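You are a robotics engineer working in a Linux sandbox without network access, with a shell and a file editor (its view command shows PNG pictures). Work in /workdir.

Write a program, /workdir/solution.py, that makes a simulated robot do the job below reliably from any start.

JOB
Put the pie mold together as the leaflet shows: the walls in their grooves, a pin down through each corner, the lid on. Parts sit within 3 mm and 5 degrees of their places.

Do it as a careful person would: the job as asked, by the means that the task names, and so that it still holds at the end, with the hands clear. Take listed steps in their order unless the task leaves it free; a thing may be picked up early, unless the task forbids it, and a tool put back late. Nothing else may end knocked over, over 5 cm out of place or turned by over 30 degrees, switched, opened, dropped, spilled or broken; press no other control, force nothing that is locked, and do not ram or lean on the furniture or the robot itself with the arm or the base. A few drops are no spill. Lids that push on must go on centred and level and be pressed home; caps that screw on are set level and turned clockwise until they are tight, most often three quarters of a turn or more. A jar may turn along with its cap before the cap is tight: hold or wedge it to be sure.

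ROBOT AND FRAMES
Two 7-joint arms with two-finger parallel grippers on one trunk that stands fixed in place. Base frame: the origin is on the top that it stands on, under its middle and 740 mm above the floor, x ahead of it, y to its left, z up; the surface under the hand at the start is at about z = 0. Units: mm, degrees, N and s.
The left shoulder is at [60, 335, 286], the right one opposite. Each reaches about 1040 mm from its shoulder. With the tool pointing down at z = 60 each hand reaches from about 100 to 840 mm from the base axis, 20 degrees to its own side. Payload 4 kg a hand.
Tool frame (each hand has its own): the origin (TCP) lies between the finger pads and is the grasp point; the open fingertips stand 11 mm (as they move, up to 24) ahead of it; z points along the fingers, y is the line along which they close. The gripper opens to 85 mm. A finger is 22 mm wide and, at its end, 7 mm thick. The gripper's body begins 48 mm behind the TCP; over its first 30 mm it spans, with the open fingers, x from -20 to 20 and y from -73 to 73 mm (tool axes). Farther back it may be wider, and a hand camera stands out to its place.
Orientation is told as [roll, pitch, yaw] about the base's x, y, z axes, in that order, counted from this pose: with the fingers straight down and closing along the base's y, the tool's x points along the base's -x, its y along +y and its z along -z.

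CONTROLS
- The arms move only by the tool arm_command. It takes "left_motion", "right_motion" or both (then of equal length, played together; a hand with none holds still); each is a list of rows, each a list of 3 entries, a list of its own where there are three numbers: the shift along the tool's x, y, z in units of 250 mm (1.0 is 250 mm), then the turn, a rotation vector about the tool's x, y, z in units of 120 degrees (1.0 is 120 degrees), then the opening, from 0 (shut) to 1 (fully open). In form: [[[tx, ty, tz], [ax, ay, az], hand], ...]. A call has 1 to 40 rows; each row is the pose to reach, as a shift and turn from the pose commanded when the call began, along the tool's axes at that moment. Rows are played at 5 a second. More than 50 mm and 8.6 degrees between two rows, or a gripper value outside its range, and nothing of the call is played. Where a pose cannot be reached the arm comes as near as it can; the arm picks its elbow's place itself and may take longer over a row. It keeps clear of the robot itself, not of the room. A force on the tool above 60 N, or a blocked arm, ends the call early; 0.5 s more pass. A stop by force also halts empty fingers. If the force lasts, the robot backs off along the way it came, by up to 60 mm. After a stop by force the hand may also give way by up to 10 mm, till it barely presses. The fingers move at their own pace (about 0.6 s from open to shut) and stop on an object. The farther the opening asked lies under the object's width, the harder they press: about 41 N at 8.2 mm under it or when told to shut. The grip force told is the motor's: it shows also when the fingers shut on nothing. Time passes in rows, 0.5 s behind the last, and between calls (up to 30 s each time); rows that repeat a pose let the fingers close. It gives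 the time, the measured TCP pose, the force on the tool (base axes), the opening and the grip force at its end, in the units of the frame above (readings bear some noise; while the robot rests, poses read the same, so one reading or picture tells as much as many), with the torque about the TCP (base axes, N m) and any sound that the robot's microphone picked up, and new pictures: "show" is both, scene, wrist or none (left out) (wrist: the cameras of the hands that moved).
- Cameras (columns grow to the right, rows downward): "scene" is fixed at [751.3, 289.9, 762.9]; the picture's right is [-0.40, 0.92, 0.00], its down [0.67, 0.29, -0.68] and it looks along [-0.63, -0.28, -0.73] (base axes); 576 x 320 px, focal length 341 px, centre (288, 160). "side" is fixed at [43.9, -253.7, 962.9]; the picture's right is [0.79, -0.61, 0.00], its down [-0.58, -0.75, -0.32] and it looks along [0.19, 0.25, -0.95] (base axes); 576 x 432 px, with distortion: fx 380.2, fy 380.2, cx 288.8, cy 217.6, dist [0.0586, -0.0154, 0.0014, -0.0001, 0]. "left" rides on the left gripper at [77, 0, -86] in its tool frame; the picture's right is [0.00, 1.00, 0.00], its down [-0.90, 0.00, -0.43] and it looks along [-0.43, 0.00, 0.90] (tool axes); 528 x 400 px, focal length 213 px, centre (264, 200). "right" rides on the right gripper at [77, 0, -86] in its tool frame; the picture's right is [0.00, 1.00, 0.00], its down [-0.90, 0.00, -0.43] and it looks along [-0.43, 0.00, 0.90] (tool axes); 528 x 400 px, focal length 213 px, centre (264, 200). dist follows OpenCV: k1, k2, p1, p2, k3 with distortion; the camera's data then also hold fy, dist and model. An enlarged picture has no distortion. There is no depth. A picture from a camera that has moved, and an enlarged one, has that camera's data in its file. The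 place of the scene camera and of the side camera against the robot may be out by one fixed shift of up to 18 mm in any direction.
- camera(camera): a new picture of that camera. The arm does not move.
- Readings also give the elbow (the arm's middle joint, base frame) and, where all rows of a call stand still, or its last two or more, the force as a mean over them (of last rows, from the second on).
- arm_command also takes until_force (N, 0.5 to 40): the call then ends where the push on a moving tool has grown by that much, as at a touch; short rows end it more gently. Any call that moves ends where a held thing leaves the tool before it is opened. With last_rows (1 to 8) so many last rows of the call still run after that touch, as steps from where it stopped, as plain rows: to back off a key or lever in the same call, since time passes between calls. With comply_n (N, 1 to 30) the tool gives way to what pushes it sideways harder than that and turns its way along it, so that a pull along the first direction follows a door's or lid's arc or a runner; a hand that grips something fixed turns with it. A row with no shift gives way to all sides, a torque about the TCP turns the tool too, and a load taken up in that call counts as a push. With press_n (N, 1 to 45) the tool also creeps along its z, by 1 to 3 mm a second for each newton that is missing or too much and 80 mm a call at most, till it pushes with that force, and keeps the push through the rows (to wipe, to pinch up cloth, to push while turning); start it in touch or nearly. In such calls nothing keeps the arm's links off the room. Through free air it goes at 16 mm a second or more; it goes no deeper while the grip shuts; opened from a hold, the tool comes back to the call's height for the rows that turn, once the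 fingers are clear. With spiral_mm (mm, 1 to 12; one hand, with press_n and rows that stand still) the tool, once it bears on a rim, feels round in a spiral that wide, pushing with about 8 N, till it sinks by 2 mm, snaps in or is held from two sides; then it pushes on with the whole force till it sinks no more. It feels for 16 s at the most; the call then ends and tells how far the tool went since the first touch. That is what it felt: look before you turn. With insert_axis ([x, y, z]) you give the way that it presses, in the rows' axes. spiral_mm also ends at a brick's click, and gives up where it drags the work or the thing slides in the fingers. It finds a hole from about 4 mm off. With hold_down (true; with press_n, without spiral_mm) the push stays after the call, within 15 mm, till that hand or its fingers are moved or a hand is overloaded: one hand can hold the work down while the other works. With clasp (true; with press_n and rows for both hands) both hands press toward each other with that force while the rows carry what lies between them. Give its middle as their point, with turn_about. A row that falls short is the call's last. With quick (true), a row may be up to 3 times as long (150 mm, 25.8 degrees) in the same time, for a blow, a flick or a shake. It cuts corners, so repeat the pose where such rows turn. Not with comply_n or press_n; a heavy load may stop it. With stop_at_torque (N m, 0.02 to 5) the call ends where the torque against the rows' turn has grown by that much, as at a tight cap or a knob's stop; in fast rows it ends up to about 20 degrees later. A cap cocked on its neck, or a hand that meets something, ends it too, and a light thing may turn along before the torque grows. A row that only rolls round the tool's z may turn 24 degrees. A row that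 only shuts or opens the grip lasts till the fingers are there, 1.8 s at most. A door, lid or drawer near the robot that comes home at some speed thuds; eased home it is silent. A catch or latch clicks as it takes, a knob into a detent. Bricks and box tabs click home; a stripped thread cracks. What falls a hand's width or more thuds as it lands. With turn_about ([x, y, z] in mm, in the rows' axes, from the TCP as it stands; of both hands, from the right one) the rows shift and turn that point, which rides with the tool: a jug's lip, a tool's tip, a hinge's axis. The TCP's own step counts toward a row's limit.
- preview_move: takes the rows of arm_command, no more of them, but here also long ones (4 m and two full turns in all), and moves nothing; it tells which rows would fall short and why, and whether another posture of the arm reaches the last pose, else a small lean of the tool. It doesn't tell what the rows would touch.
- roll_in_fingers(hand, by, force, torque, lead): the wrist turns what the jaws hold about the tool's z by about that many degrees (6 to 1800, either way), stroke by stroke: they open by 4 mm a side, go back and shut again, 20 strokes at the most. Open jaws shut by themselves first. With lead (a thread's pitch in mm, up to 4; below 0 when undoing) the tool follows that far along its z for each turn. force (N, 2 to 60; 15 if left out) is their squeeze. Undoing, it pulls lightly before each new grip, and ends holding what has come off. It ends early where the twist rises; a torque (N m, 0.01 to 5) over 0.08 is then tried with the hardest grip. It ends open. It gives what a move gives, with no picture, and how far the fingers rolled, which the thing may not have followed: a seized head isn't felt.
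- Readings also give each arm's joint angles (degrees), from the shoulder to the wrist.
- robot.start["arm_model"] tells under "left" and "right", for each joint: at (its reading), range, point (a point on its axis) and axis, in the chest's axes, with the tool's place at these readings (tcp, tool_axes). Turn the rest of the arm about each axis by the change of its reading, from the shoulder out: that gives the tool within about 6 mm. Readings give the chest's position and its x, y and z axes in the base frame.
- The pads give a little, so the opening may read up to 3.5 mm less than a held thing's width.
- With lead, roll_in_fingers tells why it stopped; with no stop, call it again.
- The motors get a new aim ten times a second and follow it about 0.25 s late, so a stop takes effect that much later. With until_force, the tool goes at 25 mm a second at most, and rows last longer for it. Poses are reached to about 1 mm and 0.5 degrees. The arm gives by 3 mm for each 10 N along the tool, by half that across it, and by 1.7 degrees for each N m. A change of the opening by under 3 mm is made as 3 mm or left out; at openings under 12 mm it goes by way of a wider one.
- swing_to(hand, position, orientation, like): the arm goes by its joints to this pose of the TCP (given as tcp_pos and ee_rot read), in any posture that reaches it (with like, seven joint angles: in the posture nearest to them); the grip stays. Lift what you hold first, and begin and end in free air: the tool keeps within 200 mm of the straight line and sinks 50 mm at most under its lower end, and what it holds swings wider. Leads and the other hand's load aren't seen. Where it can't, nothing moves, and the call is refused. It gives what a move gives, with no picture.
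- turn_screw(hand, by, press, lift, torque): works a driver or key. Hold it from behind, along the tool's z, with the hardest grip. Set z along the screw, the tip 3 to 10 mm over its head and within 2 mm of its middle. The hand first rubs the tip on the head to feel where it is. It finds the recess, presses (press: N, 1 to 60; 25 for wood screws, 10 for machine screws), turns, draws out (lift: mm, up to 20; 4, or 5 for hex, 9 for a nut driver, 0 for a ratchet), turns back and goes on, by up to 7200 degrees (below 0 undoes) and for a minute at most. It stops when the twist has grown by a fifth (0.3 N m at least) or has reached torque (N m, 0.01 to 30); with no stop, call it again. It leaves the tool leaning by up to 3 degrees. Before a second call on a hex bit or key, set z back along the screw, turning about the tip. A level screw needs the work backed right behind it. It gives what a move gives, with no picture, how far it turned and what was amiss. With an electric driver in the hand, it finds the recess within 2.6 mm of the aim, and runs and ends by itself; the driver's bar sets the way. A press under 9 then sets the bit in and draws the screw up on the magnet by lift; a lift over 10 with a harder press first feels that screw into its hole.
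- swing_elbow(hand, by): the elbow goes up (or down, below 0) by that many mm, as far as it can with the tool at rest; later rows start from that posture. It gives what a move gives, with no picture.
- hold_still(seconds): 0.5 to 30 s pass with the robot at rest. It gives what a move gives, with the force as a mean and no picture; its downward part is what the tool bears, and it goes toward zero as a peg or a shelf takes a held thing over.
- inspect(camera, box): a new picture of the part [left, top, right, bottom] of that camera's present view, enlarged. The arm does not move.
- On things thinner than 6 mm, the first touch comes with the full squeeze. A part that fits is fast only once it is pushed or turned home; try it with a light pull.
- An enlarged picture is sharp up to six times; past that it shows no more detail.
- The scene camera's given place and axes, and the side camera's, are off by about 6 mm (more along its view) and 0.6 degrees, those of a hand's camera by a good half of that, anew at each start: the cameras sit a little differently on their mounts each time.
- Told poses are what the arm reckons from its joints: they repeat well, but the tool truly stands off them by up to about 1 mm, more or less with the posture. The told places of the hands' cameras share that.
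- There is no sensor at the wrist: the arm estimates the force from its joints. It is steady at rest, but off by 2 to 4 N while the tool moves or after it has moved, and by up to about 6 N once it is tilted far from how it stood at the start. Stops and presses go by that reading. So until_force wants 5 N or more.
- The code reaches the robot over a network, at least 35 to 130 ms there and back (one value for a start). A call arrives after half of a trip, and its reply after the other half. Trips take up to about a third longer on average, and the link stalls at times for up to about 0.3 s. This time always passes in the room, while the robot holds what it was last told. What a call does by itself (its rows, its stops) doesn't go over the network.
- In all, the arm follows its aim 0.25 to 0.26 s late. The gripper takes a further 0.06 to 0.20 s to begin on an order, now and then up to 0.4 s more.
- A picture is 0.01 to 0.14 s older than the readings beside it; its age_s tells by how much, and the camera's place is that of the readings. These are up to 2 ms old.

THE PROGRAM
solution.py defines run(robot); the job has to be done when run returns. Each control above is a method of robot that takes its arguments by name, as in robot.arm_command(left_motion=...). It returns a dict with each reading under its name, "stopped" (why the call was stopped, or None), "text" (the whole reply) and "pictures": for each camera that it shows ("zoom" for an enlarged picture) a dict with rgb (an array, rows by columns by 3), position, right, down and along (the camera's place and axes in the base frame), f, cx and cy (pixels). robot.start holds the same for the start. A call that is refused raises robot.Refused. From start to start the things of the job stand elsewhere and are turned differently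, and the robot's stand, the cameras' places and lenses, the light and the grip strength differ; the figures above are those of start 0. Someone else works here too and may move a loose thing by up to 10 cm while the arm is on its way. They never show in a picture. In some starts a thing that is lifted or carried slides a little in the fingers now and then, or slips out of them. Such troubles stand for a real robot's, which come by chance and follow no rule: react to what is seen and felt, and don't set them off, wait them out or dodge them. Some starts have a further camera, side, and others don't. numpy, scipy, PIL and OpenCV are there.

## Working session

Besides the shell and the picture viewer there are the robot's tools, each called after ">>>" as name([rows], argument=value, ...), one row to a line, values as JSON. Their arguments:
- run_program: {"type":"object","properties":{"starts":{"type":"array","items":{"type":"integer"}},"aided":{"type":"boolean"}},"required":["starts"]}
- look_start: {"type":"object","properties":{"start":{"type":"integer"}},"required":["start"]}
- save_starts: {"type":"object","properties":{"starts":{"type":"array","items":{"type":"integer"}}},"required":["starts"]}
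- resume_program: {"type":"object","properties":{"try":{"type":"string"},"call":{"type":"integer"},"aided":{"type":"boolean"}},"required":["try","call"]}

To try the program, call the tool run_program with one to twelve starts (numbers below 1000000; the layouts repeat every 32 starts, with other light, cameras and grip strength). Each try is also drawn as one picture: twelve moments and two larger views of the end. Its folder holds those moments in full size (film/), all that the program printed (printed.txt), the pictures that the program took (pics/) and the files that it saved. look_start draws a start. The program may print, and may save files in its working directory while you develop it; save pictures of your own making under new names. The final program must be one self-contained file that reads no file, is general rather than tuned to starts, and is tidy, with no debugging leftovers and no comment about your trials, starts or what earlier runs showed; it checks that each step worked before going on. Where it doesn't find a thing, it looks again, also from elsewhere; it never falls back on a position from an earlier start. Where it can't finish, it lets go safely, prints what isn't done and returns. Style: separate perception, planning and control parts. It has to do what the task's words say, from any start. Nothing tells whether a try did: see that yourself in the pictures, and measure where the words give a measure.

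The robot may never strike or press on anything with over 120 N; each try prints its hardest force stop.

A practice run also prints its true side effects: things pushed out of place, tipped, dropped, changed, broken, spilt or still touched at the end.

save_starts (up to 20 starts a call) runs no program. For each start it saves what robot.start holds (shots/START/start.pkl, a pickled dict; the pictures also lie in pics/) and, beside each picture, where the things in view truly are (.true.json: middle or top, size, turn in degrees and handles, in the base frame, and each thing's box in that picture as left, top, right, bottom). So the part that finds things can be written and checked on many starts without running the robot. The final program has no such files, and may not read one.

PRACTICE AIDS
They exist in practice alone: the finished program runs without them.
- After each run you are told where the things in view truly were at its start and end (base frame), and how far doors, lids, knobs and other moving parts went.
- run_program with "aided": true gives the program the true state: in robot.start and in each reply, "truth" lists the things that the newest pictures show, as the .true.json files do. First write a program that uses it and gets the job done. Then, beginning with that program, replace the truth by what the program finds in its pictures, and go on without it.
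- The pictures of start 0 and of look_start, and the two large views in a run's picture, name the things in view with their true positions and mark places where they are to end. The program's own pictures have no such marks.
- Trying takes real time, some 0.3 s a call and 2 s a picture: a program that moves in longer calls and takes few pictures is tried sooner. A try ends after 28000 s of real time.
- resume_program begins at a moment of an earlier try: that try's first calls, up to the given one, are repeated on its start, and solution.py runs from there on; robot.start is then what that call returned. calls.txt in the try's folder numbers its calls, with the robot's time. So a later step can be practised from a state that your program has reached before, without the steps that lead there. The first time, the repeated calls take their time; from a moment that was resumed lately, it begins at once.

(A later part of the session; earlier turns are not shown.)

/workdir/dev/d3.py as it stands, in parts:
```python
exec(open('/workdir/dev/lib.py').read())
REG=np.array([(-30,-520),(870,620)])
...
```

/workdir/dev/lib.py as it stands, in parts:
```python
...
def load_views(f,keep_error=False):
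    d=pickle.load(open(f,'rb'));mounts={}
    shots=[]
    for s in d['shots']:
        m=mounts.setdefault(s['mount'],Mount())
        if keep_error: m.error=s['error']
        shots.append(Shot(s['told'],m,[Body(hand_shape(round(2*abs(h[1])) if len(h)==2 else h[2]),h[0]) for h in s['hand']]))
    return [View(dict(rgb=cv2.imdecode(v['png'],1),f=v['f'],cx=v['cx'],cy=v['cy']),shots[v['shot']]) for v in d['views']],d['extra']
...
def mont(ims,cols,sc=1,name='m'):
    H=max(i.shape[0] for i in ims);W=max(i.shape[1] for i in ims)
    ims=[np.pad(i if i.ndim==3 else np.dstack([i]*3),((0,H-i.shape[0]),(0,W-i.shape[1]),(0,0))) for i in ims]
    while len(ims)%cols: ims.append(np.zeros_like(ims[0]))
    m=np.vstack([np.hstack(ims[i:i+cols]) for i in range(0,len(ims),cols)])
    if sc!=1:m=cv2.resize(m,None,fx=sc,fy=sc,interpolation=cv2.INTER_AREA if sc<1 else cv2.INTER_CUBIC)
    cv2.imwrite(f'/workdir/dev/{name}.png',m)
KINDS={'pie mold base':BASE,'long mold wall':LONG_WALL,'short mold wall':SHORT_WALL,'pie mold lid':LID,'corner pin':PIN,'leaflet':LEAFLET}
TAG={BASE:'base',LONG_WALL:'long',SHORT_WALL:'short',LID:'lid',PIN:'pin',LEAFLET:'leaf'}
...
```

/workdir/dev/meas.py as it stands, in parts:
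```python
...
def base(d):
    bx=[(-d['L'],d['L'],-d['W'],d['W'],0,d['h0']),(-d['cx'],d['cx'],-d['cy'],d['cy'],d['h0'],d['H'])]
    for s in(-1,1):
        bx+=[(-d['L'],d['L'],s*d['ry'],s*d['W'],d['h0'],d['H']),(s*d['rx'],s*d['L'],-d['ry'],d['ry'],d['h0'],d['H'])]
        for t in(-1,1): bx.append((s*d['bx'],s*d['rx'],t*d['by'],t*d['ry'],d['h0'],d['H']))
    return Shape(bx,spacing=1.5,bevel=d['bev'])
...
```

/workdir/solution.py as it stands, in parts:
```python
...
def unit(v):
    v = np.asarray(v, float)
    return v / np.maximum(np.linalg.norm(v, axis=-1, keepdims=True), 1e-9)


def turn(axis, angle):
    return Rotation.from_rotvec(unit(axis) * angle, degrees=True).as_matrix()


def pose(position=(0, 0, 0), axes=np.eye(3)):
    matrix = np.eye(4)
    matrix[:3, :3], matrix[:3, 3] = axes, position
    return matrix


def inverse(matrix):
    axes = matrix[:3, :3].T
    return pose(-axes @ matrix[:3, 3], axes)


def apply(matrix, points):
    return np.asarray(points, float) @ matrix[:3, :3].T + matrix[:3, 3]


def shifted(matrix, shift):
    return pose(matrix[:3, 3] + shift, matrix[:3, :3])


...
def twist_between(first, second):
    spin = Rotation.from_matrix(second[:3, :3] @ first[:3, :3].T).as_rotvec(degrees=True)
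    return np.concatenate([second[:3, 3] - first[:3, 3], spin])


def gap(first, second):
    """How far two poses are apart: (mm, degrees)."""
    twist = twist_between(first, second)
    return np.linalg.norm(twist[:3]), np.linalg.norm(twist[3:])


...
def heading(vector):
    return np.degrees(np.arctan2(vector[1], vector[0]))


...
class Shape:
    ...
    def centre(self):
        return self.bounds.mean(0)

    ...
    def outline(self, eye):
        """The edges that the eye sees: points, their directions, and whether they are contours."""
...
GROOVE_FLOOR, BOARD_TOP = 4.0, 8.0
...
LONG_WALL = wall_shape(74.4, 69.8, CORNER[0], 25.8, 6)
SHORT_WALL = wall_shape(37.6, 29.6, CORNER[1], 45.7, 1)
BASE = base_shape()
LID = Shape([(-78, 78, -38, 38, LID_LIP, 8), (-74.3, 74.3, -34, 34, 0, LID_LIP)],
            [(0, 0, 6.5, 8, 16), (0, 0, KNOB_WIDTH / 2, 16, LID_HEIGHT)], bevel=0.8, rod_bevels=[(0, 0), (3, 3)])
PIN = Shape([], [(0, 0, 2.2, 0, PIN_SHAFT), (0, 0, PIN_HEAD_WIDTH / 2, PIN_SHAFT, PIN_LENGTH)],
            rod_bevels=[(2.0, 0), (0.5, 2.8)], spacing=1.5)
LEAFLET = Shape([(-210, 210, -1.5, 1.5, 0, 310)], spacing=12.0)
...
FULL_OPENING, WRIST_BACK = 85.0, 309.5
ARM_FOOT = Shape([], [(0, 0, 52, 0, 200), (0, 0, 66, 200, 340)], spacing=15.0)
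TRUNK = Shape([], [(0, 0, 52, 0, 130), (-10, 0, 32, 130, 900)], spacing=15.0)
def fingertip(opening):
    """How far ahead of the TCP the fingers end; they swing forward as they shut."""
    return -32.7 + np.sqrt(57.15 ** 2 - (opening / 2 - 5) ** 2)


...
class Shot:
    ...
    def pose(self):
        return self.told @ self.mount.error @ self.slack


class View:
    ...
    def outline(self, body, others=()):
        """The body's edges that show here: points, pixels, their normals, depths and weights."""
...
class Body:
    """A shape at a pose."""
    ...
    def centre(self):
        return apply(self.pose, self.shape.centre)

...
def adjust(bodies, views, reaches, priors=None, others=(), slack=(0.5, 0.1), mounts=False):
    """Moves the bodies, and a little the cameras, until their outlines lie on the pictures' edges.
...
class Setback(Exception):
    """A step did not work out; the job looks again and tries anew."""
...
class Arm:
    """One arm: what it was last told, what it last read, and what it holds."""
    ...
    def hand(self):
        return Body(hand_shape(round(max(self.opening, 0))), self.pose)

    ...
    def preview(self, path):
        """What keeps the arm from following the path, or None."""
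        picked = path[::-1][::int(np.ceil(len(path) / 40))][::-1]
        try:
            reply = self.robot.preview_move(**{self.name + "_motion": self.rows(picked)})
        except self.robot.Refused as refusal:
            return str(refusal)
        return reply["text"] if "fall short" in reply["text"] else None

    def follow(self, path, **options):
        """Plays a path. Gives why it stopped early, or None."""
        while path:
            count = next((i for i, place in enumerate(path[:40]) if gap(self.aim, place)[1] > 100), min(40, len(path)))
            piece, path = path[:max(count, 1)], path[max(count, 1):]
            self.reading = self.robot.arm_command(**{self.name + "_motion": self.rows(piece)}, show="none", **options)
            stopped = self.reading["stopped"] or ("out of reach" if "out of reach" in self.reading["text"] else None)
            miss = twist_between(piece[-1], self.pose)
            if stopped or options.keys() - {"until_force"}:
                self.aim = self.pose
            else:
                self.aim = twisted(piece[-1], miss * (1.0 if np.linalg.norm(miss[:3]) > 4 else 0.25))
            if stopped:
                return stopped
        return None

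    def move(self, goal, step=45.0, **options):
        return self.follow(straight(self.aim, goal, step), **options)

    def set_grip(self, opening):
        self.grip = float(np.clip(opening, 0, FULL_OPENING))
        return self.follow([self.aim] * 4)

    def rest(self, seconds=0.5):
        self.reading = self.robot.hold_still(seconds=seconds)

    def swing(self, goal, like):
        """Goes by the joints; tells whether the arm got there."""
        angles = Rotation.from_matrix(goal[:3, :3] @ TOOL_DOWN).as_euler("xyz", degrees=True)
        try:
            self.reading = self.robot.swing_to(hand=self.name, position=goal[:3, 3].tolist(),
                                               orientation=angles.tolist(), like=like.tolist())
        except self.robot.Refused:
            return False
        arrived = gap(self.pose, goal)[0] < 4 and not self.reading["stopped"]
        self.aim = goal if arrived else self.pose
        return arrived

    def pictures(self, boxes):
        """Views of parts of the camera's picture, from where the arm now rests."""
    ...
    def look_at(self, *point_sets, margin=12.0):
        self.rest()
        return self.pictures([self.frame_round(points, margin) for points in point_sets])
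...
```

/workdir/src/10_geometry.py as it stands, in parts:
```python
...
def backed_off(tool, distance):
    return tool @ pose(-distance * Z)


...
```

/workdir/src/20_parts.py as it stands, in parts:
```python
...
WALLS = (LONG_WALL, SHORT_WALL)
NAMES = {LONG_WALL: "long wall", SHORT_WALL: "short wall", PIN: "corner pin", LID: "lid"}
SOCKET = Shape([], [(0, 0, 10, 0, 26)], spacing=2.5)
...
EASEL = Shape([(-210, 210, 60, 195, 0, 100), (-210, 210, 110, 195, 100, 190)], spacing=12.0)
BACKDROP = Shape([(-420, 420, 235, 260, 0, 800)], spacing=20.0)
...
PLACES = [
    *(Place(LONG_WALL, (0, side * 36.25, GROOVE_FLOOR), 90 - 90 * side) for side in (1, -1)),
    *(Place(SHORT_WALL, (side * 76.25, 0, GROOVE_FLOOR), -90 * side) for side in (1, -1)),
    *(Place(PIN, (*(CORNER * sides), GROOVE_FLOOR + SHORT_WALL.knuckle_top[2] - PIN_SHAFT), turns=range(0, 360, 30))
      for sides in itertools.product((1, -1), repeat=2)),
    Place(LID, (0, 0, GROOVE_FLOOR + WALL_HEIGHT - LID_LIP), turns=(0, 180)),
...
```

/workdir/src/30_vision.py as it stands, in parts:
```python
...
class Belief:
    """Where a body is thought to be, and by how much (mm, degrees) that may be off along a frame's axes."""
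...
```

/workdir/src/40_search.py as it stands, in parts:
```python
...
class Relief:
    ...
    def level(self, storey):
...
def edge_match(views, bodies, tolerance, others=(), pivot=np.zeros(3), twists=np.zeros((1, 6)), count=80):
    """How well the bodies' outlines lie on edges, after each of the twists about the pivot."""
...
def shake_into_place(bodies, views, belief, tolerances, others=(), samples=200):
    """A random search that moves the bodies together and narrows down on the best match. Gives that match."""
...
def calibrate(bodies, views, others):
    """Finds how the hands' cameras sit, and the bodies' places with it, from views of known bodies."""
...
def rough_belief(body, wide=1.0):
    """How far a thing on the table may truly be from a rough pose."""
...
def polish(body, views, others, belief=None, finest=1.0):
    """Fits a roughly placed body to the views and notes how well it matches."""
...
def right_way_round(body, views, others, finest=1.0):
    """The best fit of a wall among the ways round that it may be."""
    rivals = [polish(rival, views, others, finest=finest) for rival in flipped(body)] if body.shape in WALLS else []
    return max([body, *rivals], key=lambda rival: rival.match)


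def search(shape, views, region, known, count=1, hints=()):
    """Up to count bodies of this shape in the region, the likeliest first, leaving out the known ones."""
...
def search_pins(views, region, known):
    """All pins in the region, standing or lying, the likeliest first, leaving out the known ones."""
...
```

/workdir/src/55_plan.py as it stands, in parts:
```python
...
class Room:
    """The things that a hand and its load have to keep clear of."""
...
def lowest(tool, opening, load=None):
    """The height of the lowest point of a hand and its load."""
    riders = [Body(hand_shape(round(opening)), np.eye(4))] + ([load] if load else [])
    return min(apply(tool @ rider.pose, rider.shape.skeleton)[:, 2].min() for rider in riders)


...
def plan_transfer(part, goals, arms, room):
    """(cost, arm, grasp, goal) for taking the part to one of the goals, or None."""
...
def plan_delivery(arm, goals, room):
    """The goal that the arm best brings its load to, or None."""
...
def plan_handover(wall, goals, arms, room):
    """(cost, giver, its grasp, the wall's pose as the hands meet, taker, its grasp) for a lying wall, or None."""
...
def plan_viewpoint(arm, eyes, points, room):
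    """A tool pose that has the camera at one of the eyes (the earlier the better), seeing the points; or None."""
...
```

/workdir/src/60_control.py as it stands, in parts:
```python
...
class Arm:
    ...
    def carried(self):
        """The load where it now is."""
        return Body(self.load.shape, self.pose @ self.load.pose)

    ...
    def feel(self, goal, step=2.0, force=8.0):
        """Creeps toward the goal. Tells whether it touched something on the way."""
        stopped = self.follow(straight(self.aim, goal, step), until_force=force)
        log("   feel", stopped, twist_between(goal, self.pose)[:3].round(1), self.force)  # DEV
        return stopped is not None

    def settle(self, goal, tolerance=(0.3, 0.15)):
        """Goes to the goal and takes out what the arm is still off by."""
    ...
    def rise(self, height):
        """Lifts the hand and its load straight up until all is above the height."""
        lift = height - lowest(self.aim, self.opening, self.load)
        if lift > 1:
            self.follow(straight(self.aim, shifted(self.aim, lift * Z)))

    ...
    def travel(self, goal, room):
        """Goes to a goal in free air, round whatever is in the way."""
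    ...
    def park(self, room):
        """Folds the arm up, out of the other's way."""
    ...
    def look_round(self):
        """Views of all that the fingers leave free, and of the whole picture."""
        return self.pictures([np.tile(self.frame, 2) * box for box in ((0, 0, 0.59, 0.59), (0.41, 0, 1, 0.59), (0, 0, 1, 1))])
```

```bash
cd /workdir; cat > src/45_table.py <<'E'
# ======================================================================================
# Perception: what is known of the things on the table
# ======================================================================================

TABLE_REGION = np.array([(20.0, -500), (880, 600)])
LEAST_MATCH = {LEAFLET: 0.4, BASE: 0.3, LID: 0.35, LONG_WALL: 0.36, SHORT_WALL: 0.38, PIN: 0.5}


class Table:
    """The mold's base, the parts that are in their places on it, the loose parts, and the obstacles."""

    def __init__(self, arm_roots):
        self.fixtures = [Body(ARM_FOOT, pose(root)) for root in arm_roots] + [Body(TRUNK, np.eye(4))]
        self.leaflet, self.base, self.calibrated = None, None, False
        self.sockets, self.loose, self.placed = [], [], {}

    @property
    def mold(self):
        return [self.base, *self.placed.values()] if self.base else []

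    def bodies(self, *left_out):
        stand = [self.leaflet, Body(EASEL, level(self.leaflet.pose))] if self.leaflet else []
        return [body for body in (*self.fixtures, *stand, *self.sockets, *self.mold, *self.loose) if body not in left_out]

    def obstacles(self, *left_out):
        """The bodies, and a screen behind the leaflet, where the table ends and furniture may stand."""
        return self.bodies(*left_out) + ([Body(BACKDROP, level(self.leaflet.pose))] if self.leaflet else [])

    def goal(self, place, spin=0.0):
        return self.base.pose @ place.pose @ pose(axes=turn(Z, spin))

    def open_places(self, shape):
        return [place for place in PLACES if place.shape is shape and place not in self.placed]

    def missing(self, shape):
        return len(self.open_places(shape)) - sum(part.shape is shape for part in self.loose)

    def misfit(self, place):
        """How far a placed part is from its place: (mm, degrees)."""
        part = self.placed[place]
        goal = Body(part.shape, min((self.goal(place, spin) for spin in place.turns), key=lambda goal: gap(goal, part.pose)[1]))
        return np.linalg.norm(part.centre - goal.centre), part.lean if part.shape is PIN else gap(goal.pose, part.pose)[1]

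    def find(self, shape, views, count=1, region=TABLE_REGION, hints=()):
        found = search(shape, views, region, self.bodies(), count, hints)
        log("  find", [descr(body) for body in found])  # DEV
        return [body for body in found if body.match > LEAST_MATCH[shape]]

    def locate_mold(self, views, others=(), spread=1.0, finest=1.0):
        """Fits the base with all that is on it. Gives how well they match."""
        others = [*self.bodies(), *others]
        shake_into_place(self.mold, views, rough_belief(self.base, spread), np.geomspace(3.5 * spread, 1.2 * finest, 7), others)
        adjust({self.base: rough_belief(self.base, spread)}, views, finest * np.array([1.2, 1, 1, 1]), others)
        beliefs = {}
        for place, part in self.placed.items():
            part.pose = min((self.goal(place, spin) for spin in place.turns), key=lambda goal: gap(goal, part.pose)[1])
            beliefs[part] = Belief(part.pose, (0.7, 0.7, 0.4, 0.7, 0.4, 0.4), part.pose)
        if beliefs:
            adjust(beliefs, views, finest * np.array([1.5, 1.2, 1, 1, 1]), others)
        return edge_match(views, self.mold, 1.2 * finest, others)[0]

    def check_placed(self, place, views):
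        """Whether the views show the part in its place; if not, it no longer counts as placed."""
        part = self.placed[place]
        polish(part, views, self.bodies(), Belief(part.pose, (1.5, 1.5, 2, 2, 2, 1), pose(part.centre)))
        away, turned = self.misfit(place)
        log("  check", descr(part), "off %.1f %.1f" % (away, turned))  # DEV
        if part.match < 0.75 * LEAST_MATCH[SHORT_WALL] or away > 2.8 or turned > 4.5:
            del self.placed[place]
        return place in self.placed

    def take_stock(self, views):
        """Finds everything anew in views of the whole table."""
        hints, self.loose = [*self.loose, *self.mold], []
        if not self.leaflet:
            self.leaflet, = self.find(LEAFLET, views) or [None]
        if not self.base or self.locate_mold(views) < LEAST_MATCH[BASE]:
            before, placed, self.base = self.base, self.placed, None
            self.base, = self.find(BASE, views, hints=hints) or [before]
            if not self.base:
                return
            if before:
                self.base.pose = min((self.base.pose @ pose(axes=turn(Z, spin)) for spin in (0, 180)), key=lambda option: gap(option, before.pose)[1])
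                for part in placed.values():
                    part.pose = self.base.pose @ inverse(before.pose) @ part.pose
        for place in list(self.placed):
            self.check_placed(place, views)
        for shape in (LID, PIN, LONG_WALL, SHORT_WALL):
            if self.missing(shape):
                self.loose += self.find(shape, views, self.missing(shape), hints=hints)
            if shape is PIN and not self.calibrated:
                calibrate([self.base, *self.loose], views, self.bodies())
                self.sockets = [Body(SOCKET, pin.pose) for pin in self.loose if pin.shape is PIN and pin.lean < 30]
                self.calibrated = True

    def refresh(self, part, views, finest=0.7):
        """Fits a loose part to close views. Tells whether it is still there."""
        others = self.bodies(part)
        if part.shape is PIN:
            found = search_pins(views, part.centre[:2] + [[-45], [45]], others)
            best = min(found, key=lambda pin: np.linalg.norm(pin.centre - part.centre), default=Body(PIN, part.pose))
        else:
            best = right_way_round(polish(Body(part.shape, part.pose), views, others, finest=finest), views, others, finest)
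        log("  refresh", descr(best))  # DEV
        snap("refresh", views, [best], others)  # DEV
        if best.match > LEAST_MATCH[part.shape]:
            part.pose, part.match = best.pose, best.match
        return best.match > LEAST_MATCH[part.shape]
E
cat > src/70_job.py <<'E'
# ======================================================================================
# The job
# ======================================================================================

SURVEY_HEIGHT = 430.0
NEAR_STATIONS = [((190, -200), (230, -250)), ((190, -10), (270, -50)), ((440, -10), (290, -50)), ((440, -230), (250, -250)),
                 ((440, 130), (290, 130)), ((440, 380), (290, 380)), ((230, 370), (320, 380)), ((190, 130), (290, 150))]
FAR_STATIONS = [((600, -40), (640, 30)), ((740, 10), (700, 60)), ((700, 170), (700, 80)), ((560, 220), (620, 100))]

# How far above its place a part is held for each look on its way in, and how far outward.
APPROACHES = {LONG_WALL: ((96, 0), (10, 0)), SHORT_WALL: ((96, 2.5), (46, 2.5), (8, 0.2)),
              PIN: ((80, 0), (53, 0)), LID: ((40, 0), (22, 0), (8, 0))}


class Job:
    def __init__(self, robot):
        self.arms = [Arm(robot, "right"), Arm(robot, "left")]
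        self.table = Table([arm.chain.root for arm in self.arms])

    def room(self, *left_out):
        return Room(self.table.obstacles(*left_out))

    def use(self, arm):
        """Clears the other arm out of the way."""
        for other in self.arms:
            if other is not arm:
                other.park(self.room())

    # ---------------------------------------------------------------------------- looking

    def go_and_see(self, arm, eyes, points):
        """Brings the camera to one of the eyes; tells whether that worked."""
        tool = plan_viewpoint(arm, eyes, points, self.room())
        if tool is None:
            return False
        self.use(arm)
        if arm.grip < FULL_OPENING:
            arm.set_grip(FULL_OPENING)
        arm.travel(tool, self.room())
        return True

    def tour(self, stations):
        views = []
        for arm in sorted(self.arms, key=lambda arm: arm.parked):
            for eye, middle in stations:
                ring = [[*middle, 30] + 150 * turn(Z, yaw)[:, 0] for yaw in range(0, 360, 30)]
                if (eye[1] > 50) == (arm.side > 0) and self.go_and_see(arm, [np.array([*eye, SURVEY_HEIGHT])], ring):
                    views += arm.look_round()
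        return views

    def survey(self):
        views = self.tour(NEAR_STATIONS)
        self.table.take_stock(views)
        if self.table.leaflet and (not self.table.base or any(map(self.table.missing, NAMES))):
            further = self.tour(FAR_STATIONS)
            if further:
                views += further
                self.table.take_stock(views)
        self.overview = views
        dump("survey", views, self)  # DEV

    def look_from_sides(self, arm, points, across, count=2):
        """Views of the points from eyes round them, starting in the direction across."""
        views, middle = [], np.mean(points, 0)
        for side in range(count):
            bearings = 360 / count * side + np.array([0, 35, -35, 70, -70])
            eyes = [middle + reach * turn(Z, bearing) @ across + 220 * Z for reach in (120, 60) for bearing in bearings]
            if self.go_and_see(arm, eyes, points):
                views += arm.look_at(points, margin=25)
        return views

    def examine(self, arm, part):
        """Looks closely at a loose part; gives the views."""
        across = unit(np.cross(part.pose[:3, 0], Z)) if part.shape is not PIN else unit(np.cross(part.centre - arm.chain.root, Z))
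        views = self.look_from_sides(arm, part.corners, across)
        if not views or not self.table.refresh(part, views):
            raise Setback(f"a {NAMES[part.shape]} is not where it was")
        return views

    def sight_load(self, arm, views):
        """Fits the load, which may have slid in the fingers, to views of it."""
        tool, fits = arm.pose, []
        pads = tool @ pose((fingertip(arm.opening) - 10) * Z)
        for spreads in ((1.5, 1.0, 1.0, 0.5, 1.2, 0.6), (5, 1.2, 5, 0.7, 7, 4 if arm.load.shape is LID else 0.7)):
            body = arm.carried
            fits.append(polish(body, views, self.table.bodies(), Belief(body.pose, spreads, pads), 0.5))
        best = fits[int(fits[1].match > fits[0].match + 0.05)]
        log("   load %.2f %.2f" % (fits[0].match, fits[1].match), twist_between(inverse(arm.grasp.tool), inverse(tool) @ best.pose).round(1))  # DEV
        arm.load.pose = inverse(tool) @ best.pose
        return best

    def sight(self, arm, place, first):
        """Sees the load and the mold in the same pictures."""
        near = arm.carried.cloud
        near = near[np.linalg.norm(near - (arm.pose @ arm.camera @ pose(170 * Z))[:3, 3], axis=1) < 1000]
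        views = arm.look_at(np.vstack([near, self.table.base.corners]), self.near_end(arm, place))
        load = self.sight_load(arm, views)
        match = self.table.locate_mold(views, [load], 1.0 if first else 0.4, 0.6)
        log("   mold %.2f" % match, descr(self.table.base), "rel", twist_between(place.pose, inverse(self.table.base.pose) @ load.pose).round(2))  # DEV
        snap("sight", views, [load, *self.table.mold], self.table.bodies())  # DEV
        if match < 0.25:
            raise Setback("the mold is not where it was")

    def near_end(self, arm, place):
        """The part of the load that lies toward the camera, as it is now and in its place."""
        cloud = arm.load.cloud
        local = arm.load.shape.cloud[cloud[:, 0] > cloud[:, 0].max() - 50]
        goal = min((self.table.goal(place, spin) for spin in place.turns), key=lambda goal: gap(goal, arm.carried.pose)[1])
        return np.vstack([apply(arm.carried.pose, local), apply(goal, local)])

    # ---------------------------------------------------------------------------- taking

    def grip(self, arm, part, grasp):
        """Closes in on a part from just over it and takes hold."""
        tool = part.pose @ grasp.tool
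        advance = fingertip(grasp.width) - fingertip(grasp.opening)
        arm.settle(backed_off(tool, 26), (0.6, 0.4))
        on_table = lowest(backed_off(tool, -2), grasp.width) < BOARD_TOP + 6
        if arm.feel(backed_off(tool, -advance - 1) if on_table else tool, 2.0 if on_table else 4.0):
            short = -apply(inverse(tool), arm.pose[:3, 3])[2]
            if not on_table or short + advance > 9:
                raise Setback(f"the fingers met something at a {NAMES[part.shape]}")
            tool = backed_off(tool, max(short + advance + 0.2, 0))
        arm.move(tool)
        arm.set_grip(0)
        log("  grip", arm.name, arm.opening, arm.force)  # DEV
        if not -4 < arm.opening - grasp.width < 2.5 or arm.opening < 0.5:
            raise Setback(f"the fingers missed a {NAMES[part.shape]}")
        arm.load, arm.grasp = Body(part.shape, inverse(arm.pose) @ part.pose), grasp

    def pick(self, arm, part, grasp, views):
        self.use(arm)
        arm.travel(backed_off(part.pose @ grasp.tool, 95), self.room())
        above = arm.look_at(part.corners, margin=20)
        check = polish(Body(part.shape, part.pose), above, self.table.bodies(part), rough_belief(part, 0.5), 0.7)
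        log("  hover", descr(check))  # DEV
        snap("hover", above, [check], self.table.bodies(part))  # DEV
        if check.match < 0.3 or np.linalg.norm(check.centre - part.centre) > 5:
            raise Setback(f"a {NAMES[part.shape]} has moved")
        polish(part, views + above, self.table.bodies(part), rough_belief(part, 0.4), 0.6)
        log("  final", descr(part))  # DEV
        arm.set_grip(grasp.opening)
        self.grip(arm, part, grasp)
        self.table.loose.remove(part)
        arm.move(shifted(arm.aim, 32 * Z), 8.0)

    def hand_over(self, giver, meeting, taker, take):
        """Passes a wall that was lying to the other hand, which takes it by its upper edge."""
        giver.travel(meeting @ inverse(giver.load.pose), self.room())
        wall = self.sight_load(giver, giver.look_at(giver.carried.corners))
        room = Room([*self.table.obstacles(), giver.hand, wall])
        taker.set_grip(take.opening)
        taker.travel(backed_off(wall.pose @ take.tool, 90), room)
        views = taker.look_at(wall.corners)
        polish(wall, views, [giver.hand], Belief(wall.pose, (2, 2, 2, 1, 1, 1), pose(wall.centre)), 0.6)
        log("  taker sees", descr(wall), twist_between(giver.carried.pose, wall.pose).round(1))  # DEV
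        snap("taker", views, [wall], [giver.hand])  # DEV
        self.grip(taker, wall, take)
        giver.set_grip(FULL_OPENING)
        giver.load = None
        giver.move(backed_off(giver.aim, 90), 20.0)
        giver.park(self.room())

    # ---------------------------------------------------------------------------- putting

    def aim_for(self, place, spin):
        """Where the part has to go, given how the parts that it meets truly stand."""
        goal = self.table.goal(place, spin)
        if place.shape is PIN:
            holes = [apply(wall.pose, wall.shape.knuckle_top * [end, 1, 1])
                     for wall in self.table.placed.values() if wall.shape is SHORT_WALL for end in (1, -1)]
            hole = min(holes, key=lambda hole: np.linalg.norm(hole - goal[:3, 3]))
            return shifted(goal, (hole - goal[:3, 3]) * [1, 1, 0])
        return goal

    def insert(self, arm, place, spin):
        def tool(height, outward=0.0):
            return self.aim_for(place, spin) @ pose((0, outward, height)) @ inverse(arm.load.pose)

        stages = APPROACHES[place.shape]
        arm.travel(tool(*stages[0]), self.room())
        self.sight(arm, place, True)
        for (height, outward), (lower, further) in zip(stages, stages[1:]):
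            arm.settle(tool(height, outward))
            if arm.feel(tool(lower, outward), 5.0):
                raise Setback(f"a {NAMES[place.shape]} met something on its way in")
            arm.settle(tool(lower, further))
            self.sight(arm, place, False)
        for attempt in range(4):
            arm.settle(tool(*stages[-1]))
            log("   settled", twist_between(tool(*stages[-1]), arm.pose).round(2))  # DEV
            arm.feel(tool(-2.5), 1.5)
            left = (arm.pose[:3, 3] - tool(0)[:3, 3])[2]
            log("   left %.1f" % left)  # DEV
            if left < 2.0:
                return
            self.sight(arm, place, False)
            arm.move(shifted(arm.aim, (stages[-1][0] - left) * Z), 5.0)
        raise Setback(f"a {NAMES[place.shape]} does not go in")

    def let_go(self, arm):
        arm.move(shifted(arm.aim, 0.2 * Z))
        part = arm.carried
        arm.set_grip(arm.grasp.width + 16)
        arm.load = None
        arm.move(backed_off(arm.aim, 35), 10.0)
        arm.rise(CRUISE + 30)
        return part

    def set_down(self, arm):
        """Stands the load on a free spot of the table that both arms reach."""
        raise Setback("set_down")

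    def deliver(self, arm):
        shape = arm.load.shape
        goals = {(place, spin): self.table.goal(place, spin) for place in self.table.open_places(shape) for spin in place.turns}
        goal = plan_delivery(arm, list(goals.values()), self.room())
        if goal is None:
            return self.set_down(arm)
        place, spin = next(key for key, value in goals.items() if value is goal)
        self.insert(arm, place, spin)
        self.table.placed[place] = self.let_go(arm)
        arm.set_grip(FULL_OPENING)
        views = arm.look_at(np.vstack([self.table.base.corners, self.table.placed[place].corners]))
        self.table.locate_mold(views, spread=0.4)
        snap("placed", views, self.table.mold, self.table.bodies())  # DEV
        if not self.table.check_placed(place, views):
            raise Setback(f"a {NAMES[shape]} does not sit in its place")

    # ---------------------------------------------------------------------------- the steps

    def plan(self, part):
        """(cost, first arm, its grasp, ...) for bringing a part to the mold, or None."""
        goals = [self.table.goal(place, spin) for place in self.table.open_places(part.shape) for spin in place.turns]
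        if part.shape in WALLS and part.lean > 45:
            return plan_handover(part, goals, self.arms, self.room(part))
        return plan_transfer(part, goals, self.arms, self.room(part))

    def fit_next(self, shape):
        plans = [(self.plan(part), part) for part in self.table.loose if part.shape is shape]
        plans = [(plan, part) for plan, part in plans if plan]
        if not plans:
            raise Setback(f"no {NAMES[shape]} is in reach")
        plan, part = min(plans, key=lambda option: option[0][0])
        log("fit", descr(part), plan[1].name, "%.1f" % plan[0])  # DEV
        views = self.examine(plan[1], part)
        plan = self.plan(part)
        if not plan:
            raise Setback(f"a {NAMES[shape]} cannot be taken")
        _, arm, grasp, *onward = plan
        self.pick(arm, part, grasp, views)
        if len(onward) > 1:
            self.hand_over(arm, *onward)
            arm = onward[1]
        self.deliver(arm)

    def run(self):
        self.survey()
        for shape in NAMES:
            while self.table.open_places(shape):
                self.fit_next(shape)


def run(robot):
    dev_start(robot)  # DEV
    Job(robot).run()
E
cat > src/90_dev.py <<'E'
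import pickle, time
np.set_printoptions(suppress=True,precision=2,linewidth=200)
TAG={BASE:'base',LONG_WALL:'long',SHORT_WALL:'short',LID:'lid',PIN:'pin',LEAFLET:'leaf'}
TRUE={BASE:'pie mold base',LONG_WALL:'long mold wall',SHORT_WALL:'short mold wall',LID:'pie mold lid',PIN:'corner pin',LEAFLET:'leaflet'}
DEV=dict(n=0,truth=[],calls=0,file=None,t0=time.process_time())
def dev_start(robot):
    DEV.update(n=0,truth=robot.start.get('truth') or [],calls=0,file=open('log.txt','w'))
    for name in ('arm_command','hold_still','swing_to','inspect','preview_move','swing_elbow','camera'):
        def wrap(f):
            def g(**k):
                r=f(**k);DEV['calls']+=1
                for t in r.get('truth') or []:
                    same=[o for o in DEV['truth'] if o['name']==t['name']]
                    DEV['truth']=[o for o in DEV['truth'] if not(o['name']==t['name'] and np.linalg.norm(np.array(o['centre'])-t['centre'])<25)]+[t]
                return r
            return g
        try: setattr(robot,name,wrap(getattr(robot,name)))
        except Exception as e: print('wrap',e)
def log(*a):
    if DEV['file']: print('%4d %3.0f'%(DEV['calls'],time.process_time()-DEV['t0']),*a,file=DEV['file'],flush=True)
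def descr(b):
    s='%s %.2f %s yaw=%.1f lean=%.1f'%(TAG[b.shape],b.match,np.round(b.centre,1),heading(b.pose[:3,0]),b.lean)
    ts=[t for t in DEV['truth'] if t['name']==TRUE[b.shape]]
    if ts and b.shape is not LEAFLET:
        t=min(ts,key=lambda t:np.linalg.norm(b.centre-t['centre']))
        dy=(heading(b.pose[:3,0])-t['yaw'])%360-180
        if b.shape in (BASE,LID): dy=(dy+90)%180-90
        s+=' <%s %.0f t%d>'%(np.round(b.centre-t['centre'],1),0 if b.shape is PIN else dy,t['tilt'])
    return s
def pack(views):
    shots=list(dict.fromkeys(v.shot for v in views))
    return dict(shots=[dict(told=s.told,mount=id(s.mount),error=s.mount.error,slack=s.slack,hand=[(b.pose,0,round(-2*b.shape.high[5][1])) for b in s.hand[:1]]) for s in shots],
      views=[dict(png=cv2.imencode('.png',v.rgb)[1],f=v.focal,cx=v.middle[0]+.5,cy=v.middle[1]+.5,shot=shots.index(v.shot)) for v in views])
SHAPES={v:k for k,v in globals().items() if isinstance(v,Shape)}
def packb(bodies): return [(SHAPES.get(b.shape),b.pose,b.match) for b in bodies if b.shape in SHAPES]
def dump(name,views,job):
    DEV['n']+=1
    pickle.dump(dict(pack(views),extra=dict(truth=DEV['truth'],bodies=packb(job.table.bodies()))),open('%03d_%s.pkl'%(DEV['n'],name),'wb'))
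    log('mounts',*[twist_between(np.eye(4),a.mount.error) for a in job.arms])
def snap(name,views,bodies,others):
    DEV['n']+=1
    pickle.dump(dict(pack(views),extra=dict(truth=DEV['truth'],bodies=packb(bodies),others=packb([o for o in others if o not in bodies]))),open('%03d_%s.pkl'%(DEV['n'],name),'wb'))
    log('   snap',DEV['n'],name)
E
cat > dev/build.py <<'E'
import sys,glob
final=len(sys.argv)>1 and sys.argv[1]=='final'
parts=[open(f).read().strip('\n') for f in sorted(glob.glob('/workdir/src/*.py')) if not(final and 'dev' in f)]
text='\n\n\n'.join(parts)+'\n'
if final: text=''.join(l for l in text.splitlines(True) if not l.rstrip().endswith('# DEV'))
open('/workdir/solution.py','w').write(text)
compile(text,'solution.py','exec');print(len(text.splitlines()),'lines')
E
cat >> dev/lib.py <<'E'
def log(*a): print(*a)
def snap(*a): pass
def load_snap(f):
    views,ex=load_views(f,True)
    mk=lambda L:[Body(globals()[n],p) for n,p,m in L]
    return views,mk(ex.get('bodies',[])),mk(ex.get('others',[])),ex['truth']
def draw(v,bodies,others=(),sc=1):
    im=cv2.resize(v.rgb[:,:,::-1],None,fx=sc,fy=sc,interpolation=cv2.INTER_CUBIC)
    im=(255*(im/255.)**0.7).astype(np.uint8)
    for b in bodies:
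        _,px,n,_,w=v.outline(b,[*bodies,*others])
        for q,ww in zip((px+.5)*sc-.5,w): cv2.circle(im,tuple(np.round(q*8).astype(int)),6,(0,255,0) if ww>.7 else (255,0,255),-1,cv2.LINE_AA,3)
    return im
def rundir(s): return sorted(glob.glob(f'/workdir/runs/*_start{s}'))[-1] if str(s).isdigit() else '/workdir/runs/'+s
E
cat > dev/show.py <<'E'
exec(open('/workdir/dev/lib.py').read())
# show.py start cols scale n...
d=rundir(sys.argv[1]);ims=[]
for n in sys.argv[4:]:
    views,bodies,others,T=load_snap(glob.glob(f'{d}/{int(n):03d}_*.pkl')[0])
    for v in views:
        im=draw(v,bodies,others);cv2.putText(im,n,(5,20),0,.7,(255,255,0),2);ims.append(im)
mont(ims,int(sys.argv[2]),float(sys.argv[3]))
E
python dev/build.py
```

```text
1769 lines
```

>>> run_program(starts=[0], aided=true)

```text
start 0: the program crashed; ended at 230 s after 179 calls; force stops 0; side effects: mold end is still touched; picture: runs/010_start0/film.png
truly, at the start (base frame, mm): pie mold base middle [257.0, 92.0, 4.0], turned -104.0 degrees; long mold wall middle [295.0, 304.0, 41.0], turned 0.0 degrees; short mold wall middle [264.0, -289.0, 33.0], turned 20.0 degrees; long mold wall middle [298.0, 438.0, 33.0], turned -173.0 degrees; short mold wall middle [131.0, -201.0, 33.0], turned 62.0 degrees; corner pin middle [226.0, 241.0, 42.0], turned -90.0 degrees; corner pin middle [291.0, 241.0, 42.0], turned -90.0 degrees; corner pin middle [211.0, -79.0, 42.0], turned -90.0 degrees; corner pin middle [276.0, -79.0, 42.0], turned -90.0 degrees; pie mold lid middle [357.0, -155.0, 24.0], turned -90.0 degrees; leaflet middle [540.0, -57.0, 133.0], turned -87.0 degrees; mold parts board middle [295.0, -150.0, 17.0], turned -90.0 degrees; mold parts board middle [295.0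, 310.0, 17.0], turned -90.0 degrees; sweet bun middle [857.0, 109.0, 286.0]
truly, at the end (base frame, mm): pie mold base middle [257.0, 92.0, 4.0], turned -104.0 degrees; long mold wall middle [217.0, 101.0, 37.0], turned -104.0 degrees; short mold wall middle [234.0, 13.0, 77.0], turned -15.0 degrees; long mold wall middle [296.0, 83.0, 39.0], turned 76.0 degrees; short mold wall middle [131.0, -201.0, 33.0], turned 62.0 degrees; corner pin middle [226.0, 239.0, 42.0], turned -90.0 degrees; corner pin middle [291.0, 239.0, 42.0], turned -90.0 degrees; corner pin middle [211.0, -79.0, 42.0], turned -90.0 degrees; corner pin middle [276.0, -79.0, 42.0], turned -90.0 degrees; pie mold lid middle [357.0, -155.0, 24.0], turned -90.0 degrees; mold parts board middle [295.0, -150.0, 17.0], turned -90.0 degrees; leaflet middle [540.0, -57.0, 133.0], turned -87.0 degrees; mold parts board middle [295.0, 309.0, 17.0], turned -90.0 degrees
Traceback (most recent call last):
  File "solution.py", line 1724, in run
    Job(robot).run()
    ~~~~~~~~~~~~~~^^
  File "solution.py", line 1719, in run
    self.fit_next(shape)
    ~~~~~~~~~~~~~^^^^^^^
  File "solution.py", line 1713, in fit_next
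    self.deliver(arm)
    ~~~~~~~~~~~~^^^^^
  File "solution.py", line 1679, in deliver
    self.insert(arm, place, spin)
    ~~~~~~~~~~~^^^^^^^^^^^^^^^^^^
  File "solution.py", line 1644, in insert
    raise Setback(f"a {NAMES[place.shape]} met something on its way in")
<run_path>.Setback: a short wall met something on its way in
```

```bash
cd /workdir; cat runs/010_start0/log.txt | cut -c1-210; wc -l src/*; head -30 runs/010_start0/calls.txt | cut -c1-150
```

```text
   3   0   travel right 10 [ 228. -267.  344.] [-33. -23. -30. 113. -11.  87. 125.] 
   9   0   travel right 7 [256. -49. 344.] [ -5.  18. -78.  93.  17.  84.  75.] 
  15   0   travel right 8 [465. -56. 327.] [ -7.  37. -62.  71.  18.  84.  71.] 
  21   0   travel right 7 [ 465. -276.  327.] [-41.  34. -69.  80.  16.  88.  94.] 
  29   0   travel left 6 [465. 175. 327.] [ 16.  20.   8.  80. -17.  86. 114.] 
  35   1   travel left 12 [401. 446. 344.] [ 2.  7. 25. 93. -3. 81. 82.] 
  41   1   travel left 7 [204. 414. 327.] [ -1. -24.  33. 119.  -2.  82.  92.] 
  47   1   travel left 11 [227. 196. 344.] [ 20. -13. -13. 111.  -3.  83.  88.] 
  51   3   find ['leaf 0.59 [517.6 -58.  127.2] yaw=-86.2 lean=32.2']
  51   4   find ['base 0.63 [254.   88.7   6.8] yaw=76.1 lean=0.1 <[-3.  -3.3  2.8] 0 t0>']
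  51   7   find ['lid 0.65 [ 351.5 -155.1   22.4] yaw=90.6 lean=2.1 <[-5.5 -0.1 -1.6] 1 t0>']
  51   8   find ['pin 0.72 [205.5 -79.2  42.2] yaw=-0.1 lean=1.3 <[-5.5 -0.2  0.2] 0 t2>', 'pin 0.66 [225.4 239.1  51.5] yaw=-0.0 lean=1.7 <[-0.6 -1.9  9.5] 0 t2>', 'pin 0.65 [270.1 -79.1  36.9] yaw=-0.0 lean=1
  51  18   find ['long 0.56 [298.8 437.   36. ] yaw=6.5 lean=1.5 <[ 0.8 -1.   3. ] -1 t0>', 'long 0.51 [294.1 302.4  41.4] yaw=179.6 lean=2.1 <[-0.9 -1.6  0.4] -0 t0>']
  51  24   find ['short 0.57 [ 127.8 -202.5   31.2] yaw=-118.2 lean=1.3 <[-3.2 -1.5 -1.8] -0 t0>', 'short 0.50 [ 261.5 -289.9   29.5] yaw=-159.3 lean=1.4 <[-2.5 -0.9 -3.5] 1 t0>']
  51  24 mounts [ 3.07  3.05  0.31  0.12 -0.27  0.34] [ 0.51 -3.45  3.62 -0.37 -0.12 -0.07]
  51  24 fit long 0.56 [298.8 437.   36. ] yaw=6.5 lean=1.5 <[ 0.8 -1.   3. ] -1 t0> left 2.3
  53  24   travel left 8 [312. 414. 193.] [  3.   3.   4. 130.  20.  49.  78.] 
  58  24   travel left 25 [238. 473. 193.] [-18.  10.  30. 123.  -9.  64.  -7.] 
  60  25   refresh long 0.60 [299.9 436.3  31.7] yaw=6.3 lean=0.2 <[ 1.9 -1.7 -1.3] -1 t0>
  60  25    snap 2 refresh
  62  25   travel left 11 [300. 433. 162.] [ -9.   6.  17. 131.  -3.  42.  21.] 
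  64  25   hover long 0.57 [300.9 437.6  33.8] yaw=6.5 lean=3.0 <[ 2.9 -0.4  0.8] -0 t0>
  64  25    snap 3 hover
  64  25   final long 0.58 [300.2 436.5  31.8] yaw=6.4 lean=0.4 <[ 2.2 -1.5 -1.2] -1 t0>
  67  25    feel None [0.1 0.2 0.1] [-0.1  0.9  0.9]
  69  25   grip left 2.9 [-0.4  0.8  0.2]
  73  25   travel left 18 [289.  81. 169.] [ 30.  16. -22. 118.   8.  47.  48.] 
  76  26    load 0.63 0.62 [ 3.3 -1.9  0.1  0.2  1.4 -0.1]
  76  26    mold 0.59 base 0.63 [255.6  90.1   4.9] yaw=76.3 lean=0.0 <[-1.4 -1.9  0.9] 0 t0> rel [-4.02 -0.47 96.43 -0.47  1.46  0.01]
  76  26    snap 4 sight
  81  26    feel None [-0.3  0.3 -0. ] [-0.8  0.3 -1.2]
  88  26    load 0.61 0.62 [ 3.4 -1.6  0.7  0.1  1.4 -0.2]
  88  26    mold 0.63 base 0.63 [256.4  88.9   5.8] yaw=76.5 lean=0.0 <[-0.6 -3.1  1.8] 0 t0> rel [ 1.07  0.7   8.47 -0.06  0.15 -0.1 ]
  88  26    snap 5 sight
  92  26    settled [-0.56 -0.31 -0.04 -0.25 -0.   -0.1 ]
  93  26    feel None [ 0.  -0.9  1.3] [ 1.  -1.4  3.3]
  93  26    left -1.2
 100  26    snap 6 placed
 100  26   check long 0.66 [296.   80.4  41.3] yaw=-103.8 lean=2.7 <[ 0.  -2.6  2.3] 0 t2> off 2.5 2.7
 100  27 fit long 0.51 [294.1 302.4  41.4] yaw=179.6 lean=2.1 <[-0.9 -1.6  0.4] -0 t0> left 3.1
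 103  27   travel left 25 [248. 339. 198.] [ -5.   0.  14. 131. -11.  60. -34.] 
 108  27   travel left 21 [245. 265. 198.] [ 20.   4. -11. 128.   9.  62.  24.] 
 110  28   refresh long 0.56 [296.3 303.1  39.7] yaw=179.6 lean=0.7 <[ 1.3 -0.9 -1.3] -0 t0>
 110  28    snap 7 refresh
 112  28   travel left 12 [334. 308. 163.] [  8.  22.   7. 113.  -4.  66.   2.] 
 114  28   hover long 0.62 [297.1 303.2  41.1] yaw=-180.0 lean=2.0 <[ 2.1 -0.8  0.1] 0 t0>
 114  28    snap 8 hover
 114  28   final long 0.56 [296.7 303.2  39.5] yaw=179.9 lean=0.9 <[ 1.7 -0.8 -1.5] -0 t0>
 117  28    feel None [-0.4 -0.1  0. ] [ 0.1 -1.   0.6]
 119  28   grip left 2.9 [0.3 0.  0.8]
 123  28   travel left 22 [220.  94. 170.] [ 48.  22. -26. 114.  21.  65.  18.] 
 126  29    load 0.68 0.68 [ 3.2 -1.2 -1.7 -0.3  1.3  0.4]
 126  29    mold 0.65 base 0.63 [256.5  87.8   5.7] yaw=76.4 lean=0.1 <[-0.5 -4.2  1.7] 0 t0> rel [-2.44 -0.85 96.79  0.73  1.4  -0.07]
 126  29    snap 9 sight
 131  29    feel None [ 0.2 -0.3  0.2] [-0.2  0.4 -0.3]
 138  29    load 0.71 0.71 [ 3.9 -1.1 -2.2 -0.4  1.5  0.5]
 138  29    mold 0.66 base 0.63 [256.2  87.    5.7] yaw=76.1 lean=0.1 <[-0.8 -5.   1.7] 0 t0> rel [ 0.44  0.22 10.16  0.09  0.04  0.07]
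 138  29    snap 10 sight
 142  29    settled [ 0.4  -0.71 -0.84 -0.11  0.12  0.07]
 143  29    feel None [-0.3 -0.   0.6] [ 0.6 -0.3  3.9]
 143  29    left -1.9
 150  30    snap 11 placed
 150  30   check long 0.65 [216.4  97.5  38.3] yaw=76.3 lean=1.0 <[-0.6 -3.5  1.3] 0 t0> off 0.7 1.0
 150  30 fit short 0.50 [ 261.5 -289.9   29.5] yaw=-159.3 lean=1.4 <[-2.5 -0.9 -3.5] 1 t0> left 1.9
 152  30   travel left 12 [ 263. -151.  147.] [ 34.  46. -44.  85.  18.  58.  73.] 
 156  30   travel left 7 [ 386. -313.  147.] [ 49.  64. -32.  36.  16.  76.  55.] 
 158  31   refresh short 0.66 [ 263.4 -290.4   36.6] yaw=-160.4 lean=0.7 <[-0.6 -1.4  3.6] -0 t0>
 158  31    snap 12 refresh
 161  31   travel left 22 [ 263. -288.  167.] [ 72.  55.   1.  45.  -1.  81. -91.] 
 163  31   hover short 0.63 [ 265.5 -289.2   35.5] yaw=-160.1 lean=2.5 <[ 1.5 -0.2  2.5] -0 t0>
 163  31    snap 13 hover
 163  31   final short 0.60 [ 263.4 -290.4   36.5] yaw=-160.5 lean=0.3 <[-0.6 -1.4  3.5] -1 t0>
 166  31    feel None [ 0.1  0.5 -0.2] [-0.2 -0.5 -0.1]
 168  31   grip left 2.9 [ 0.1 -0.6 -0.2]
 171  31   travel left 11 [238.  11. 170.] [ 53.  18. -10. 113.   4.  49. -51.] 
 174  32    load 0.63 0.67 [ 4.   1.   1.3 -0.8 -1.6 -0.9]
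 174  32    mold 0.68 base 0.63 [258.3  91.3   5. ] yaw=75.9 lean=0.0 <[ 1.3 -0.7  1. ] -0 t0> rel [-7.03 -3.39 95.11  1.52  0.36  1.14]
 174  32    snap 14 sight
 179  32    feel stopped in row 11 (left hand): the force on the tool changed by as much as was asked; the commanded pose now lies on the row's line, as far along as the tool got [-0.6  0.3  4.5] [-0.4 -0.1  0.
   10 src/00_head.py
  209 src/10_geometry.py
   93 src/20_parts.py
  244 src/30_vision.py
  293 src/40_search.py
  108 src/45_table.py
   64 src/50_arm.py
  216 src/55_plan.py
  205 src/60_control.py
  266 src/70_job.py
   43 src/90_dev.py
 1751 total
1 3.6 s swing_to
2 3.7 s preview_move
3 6.3 s arm_command
4 7.4 s hold_still
5 7.5 s inspect
6 7.7 s inspect
7 7.8 s inspect
8 8.0 s preview_move
9 10.3 s arm_command
10 11.4 s hold_still
11 11.6 s inspect
12 11.7 s inspect
13 11.8 s inspect
14 12.0 s preview_move
15 14.2 s arm_command
16 15.3 s hold_still
17 15.4 s inspect
18 15.6 s inspect
19 15.7 s inspect
20 15.8 s preview_move
21 17.9 s arm_command
22 19.0 s hold_still
23 19.1 s inspect
24 19.2 s inspect
25 19.4 s inspect
26 23.3 s swing_to
27 27.0 s swing_to
28 27.1 s preview_move
29 29.1 s arm_command
30 30.2 s hold_still
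```

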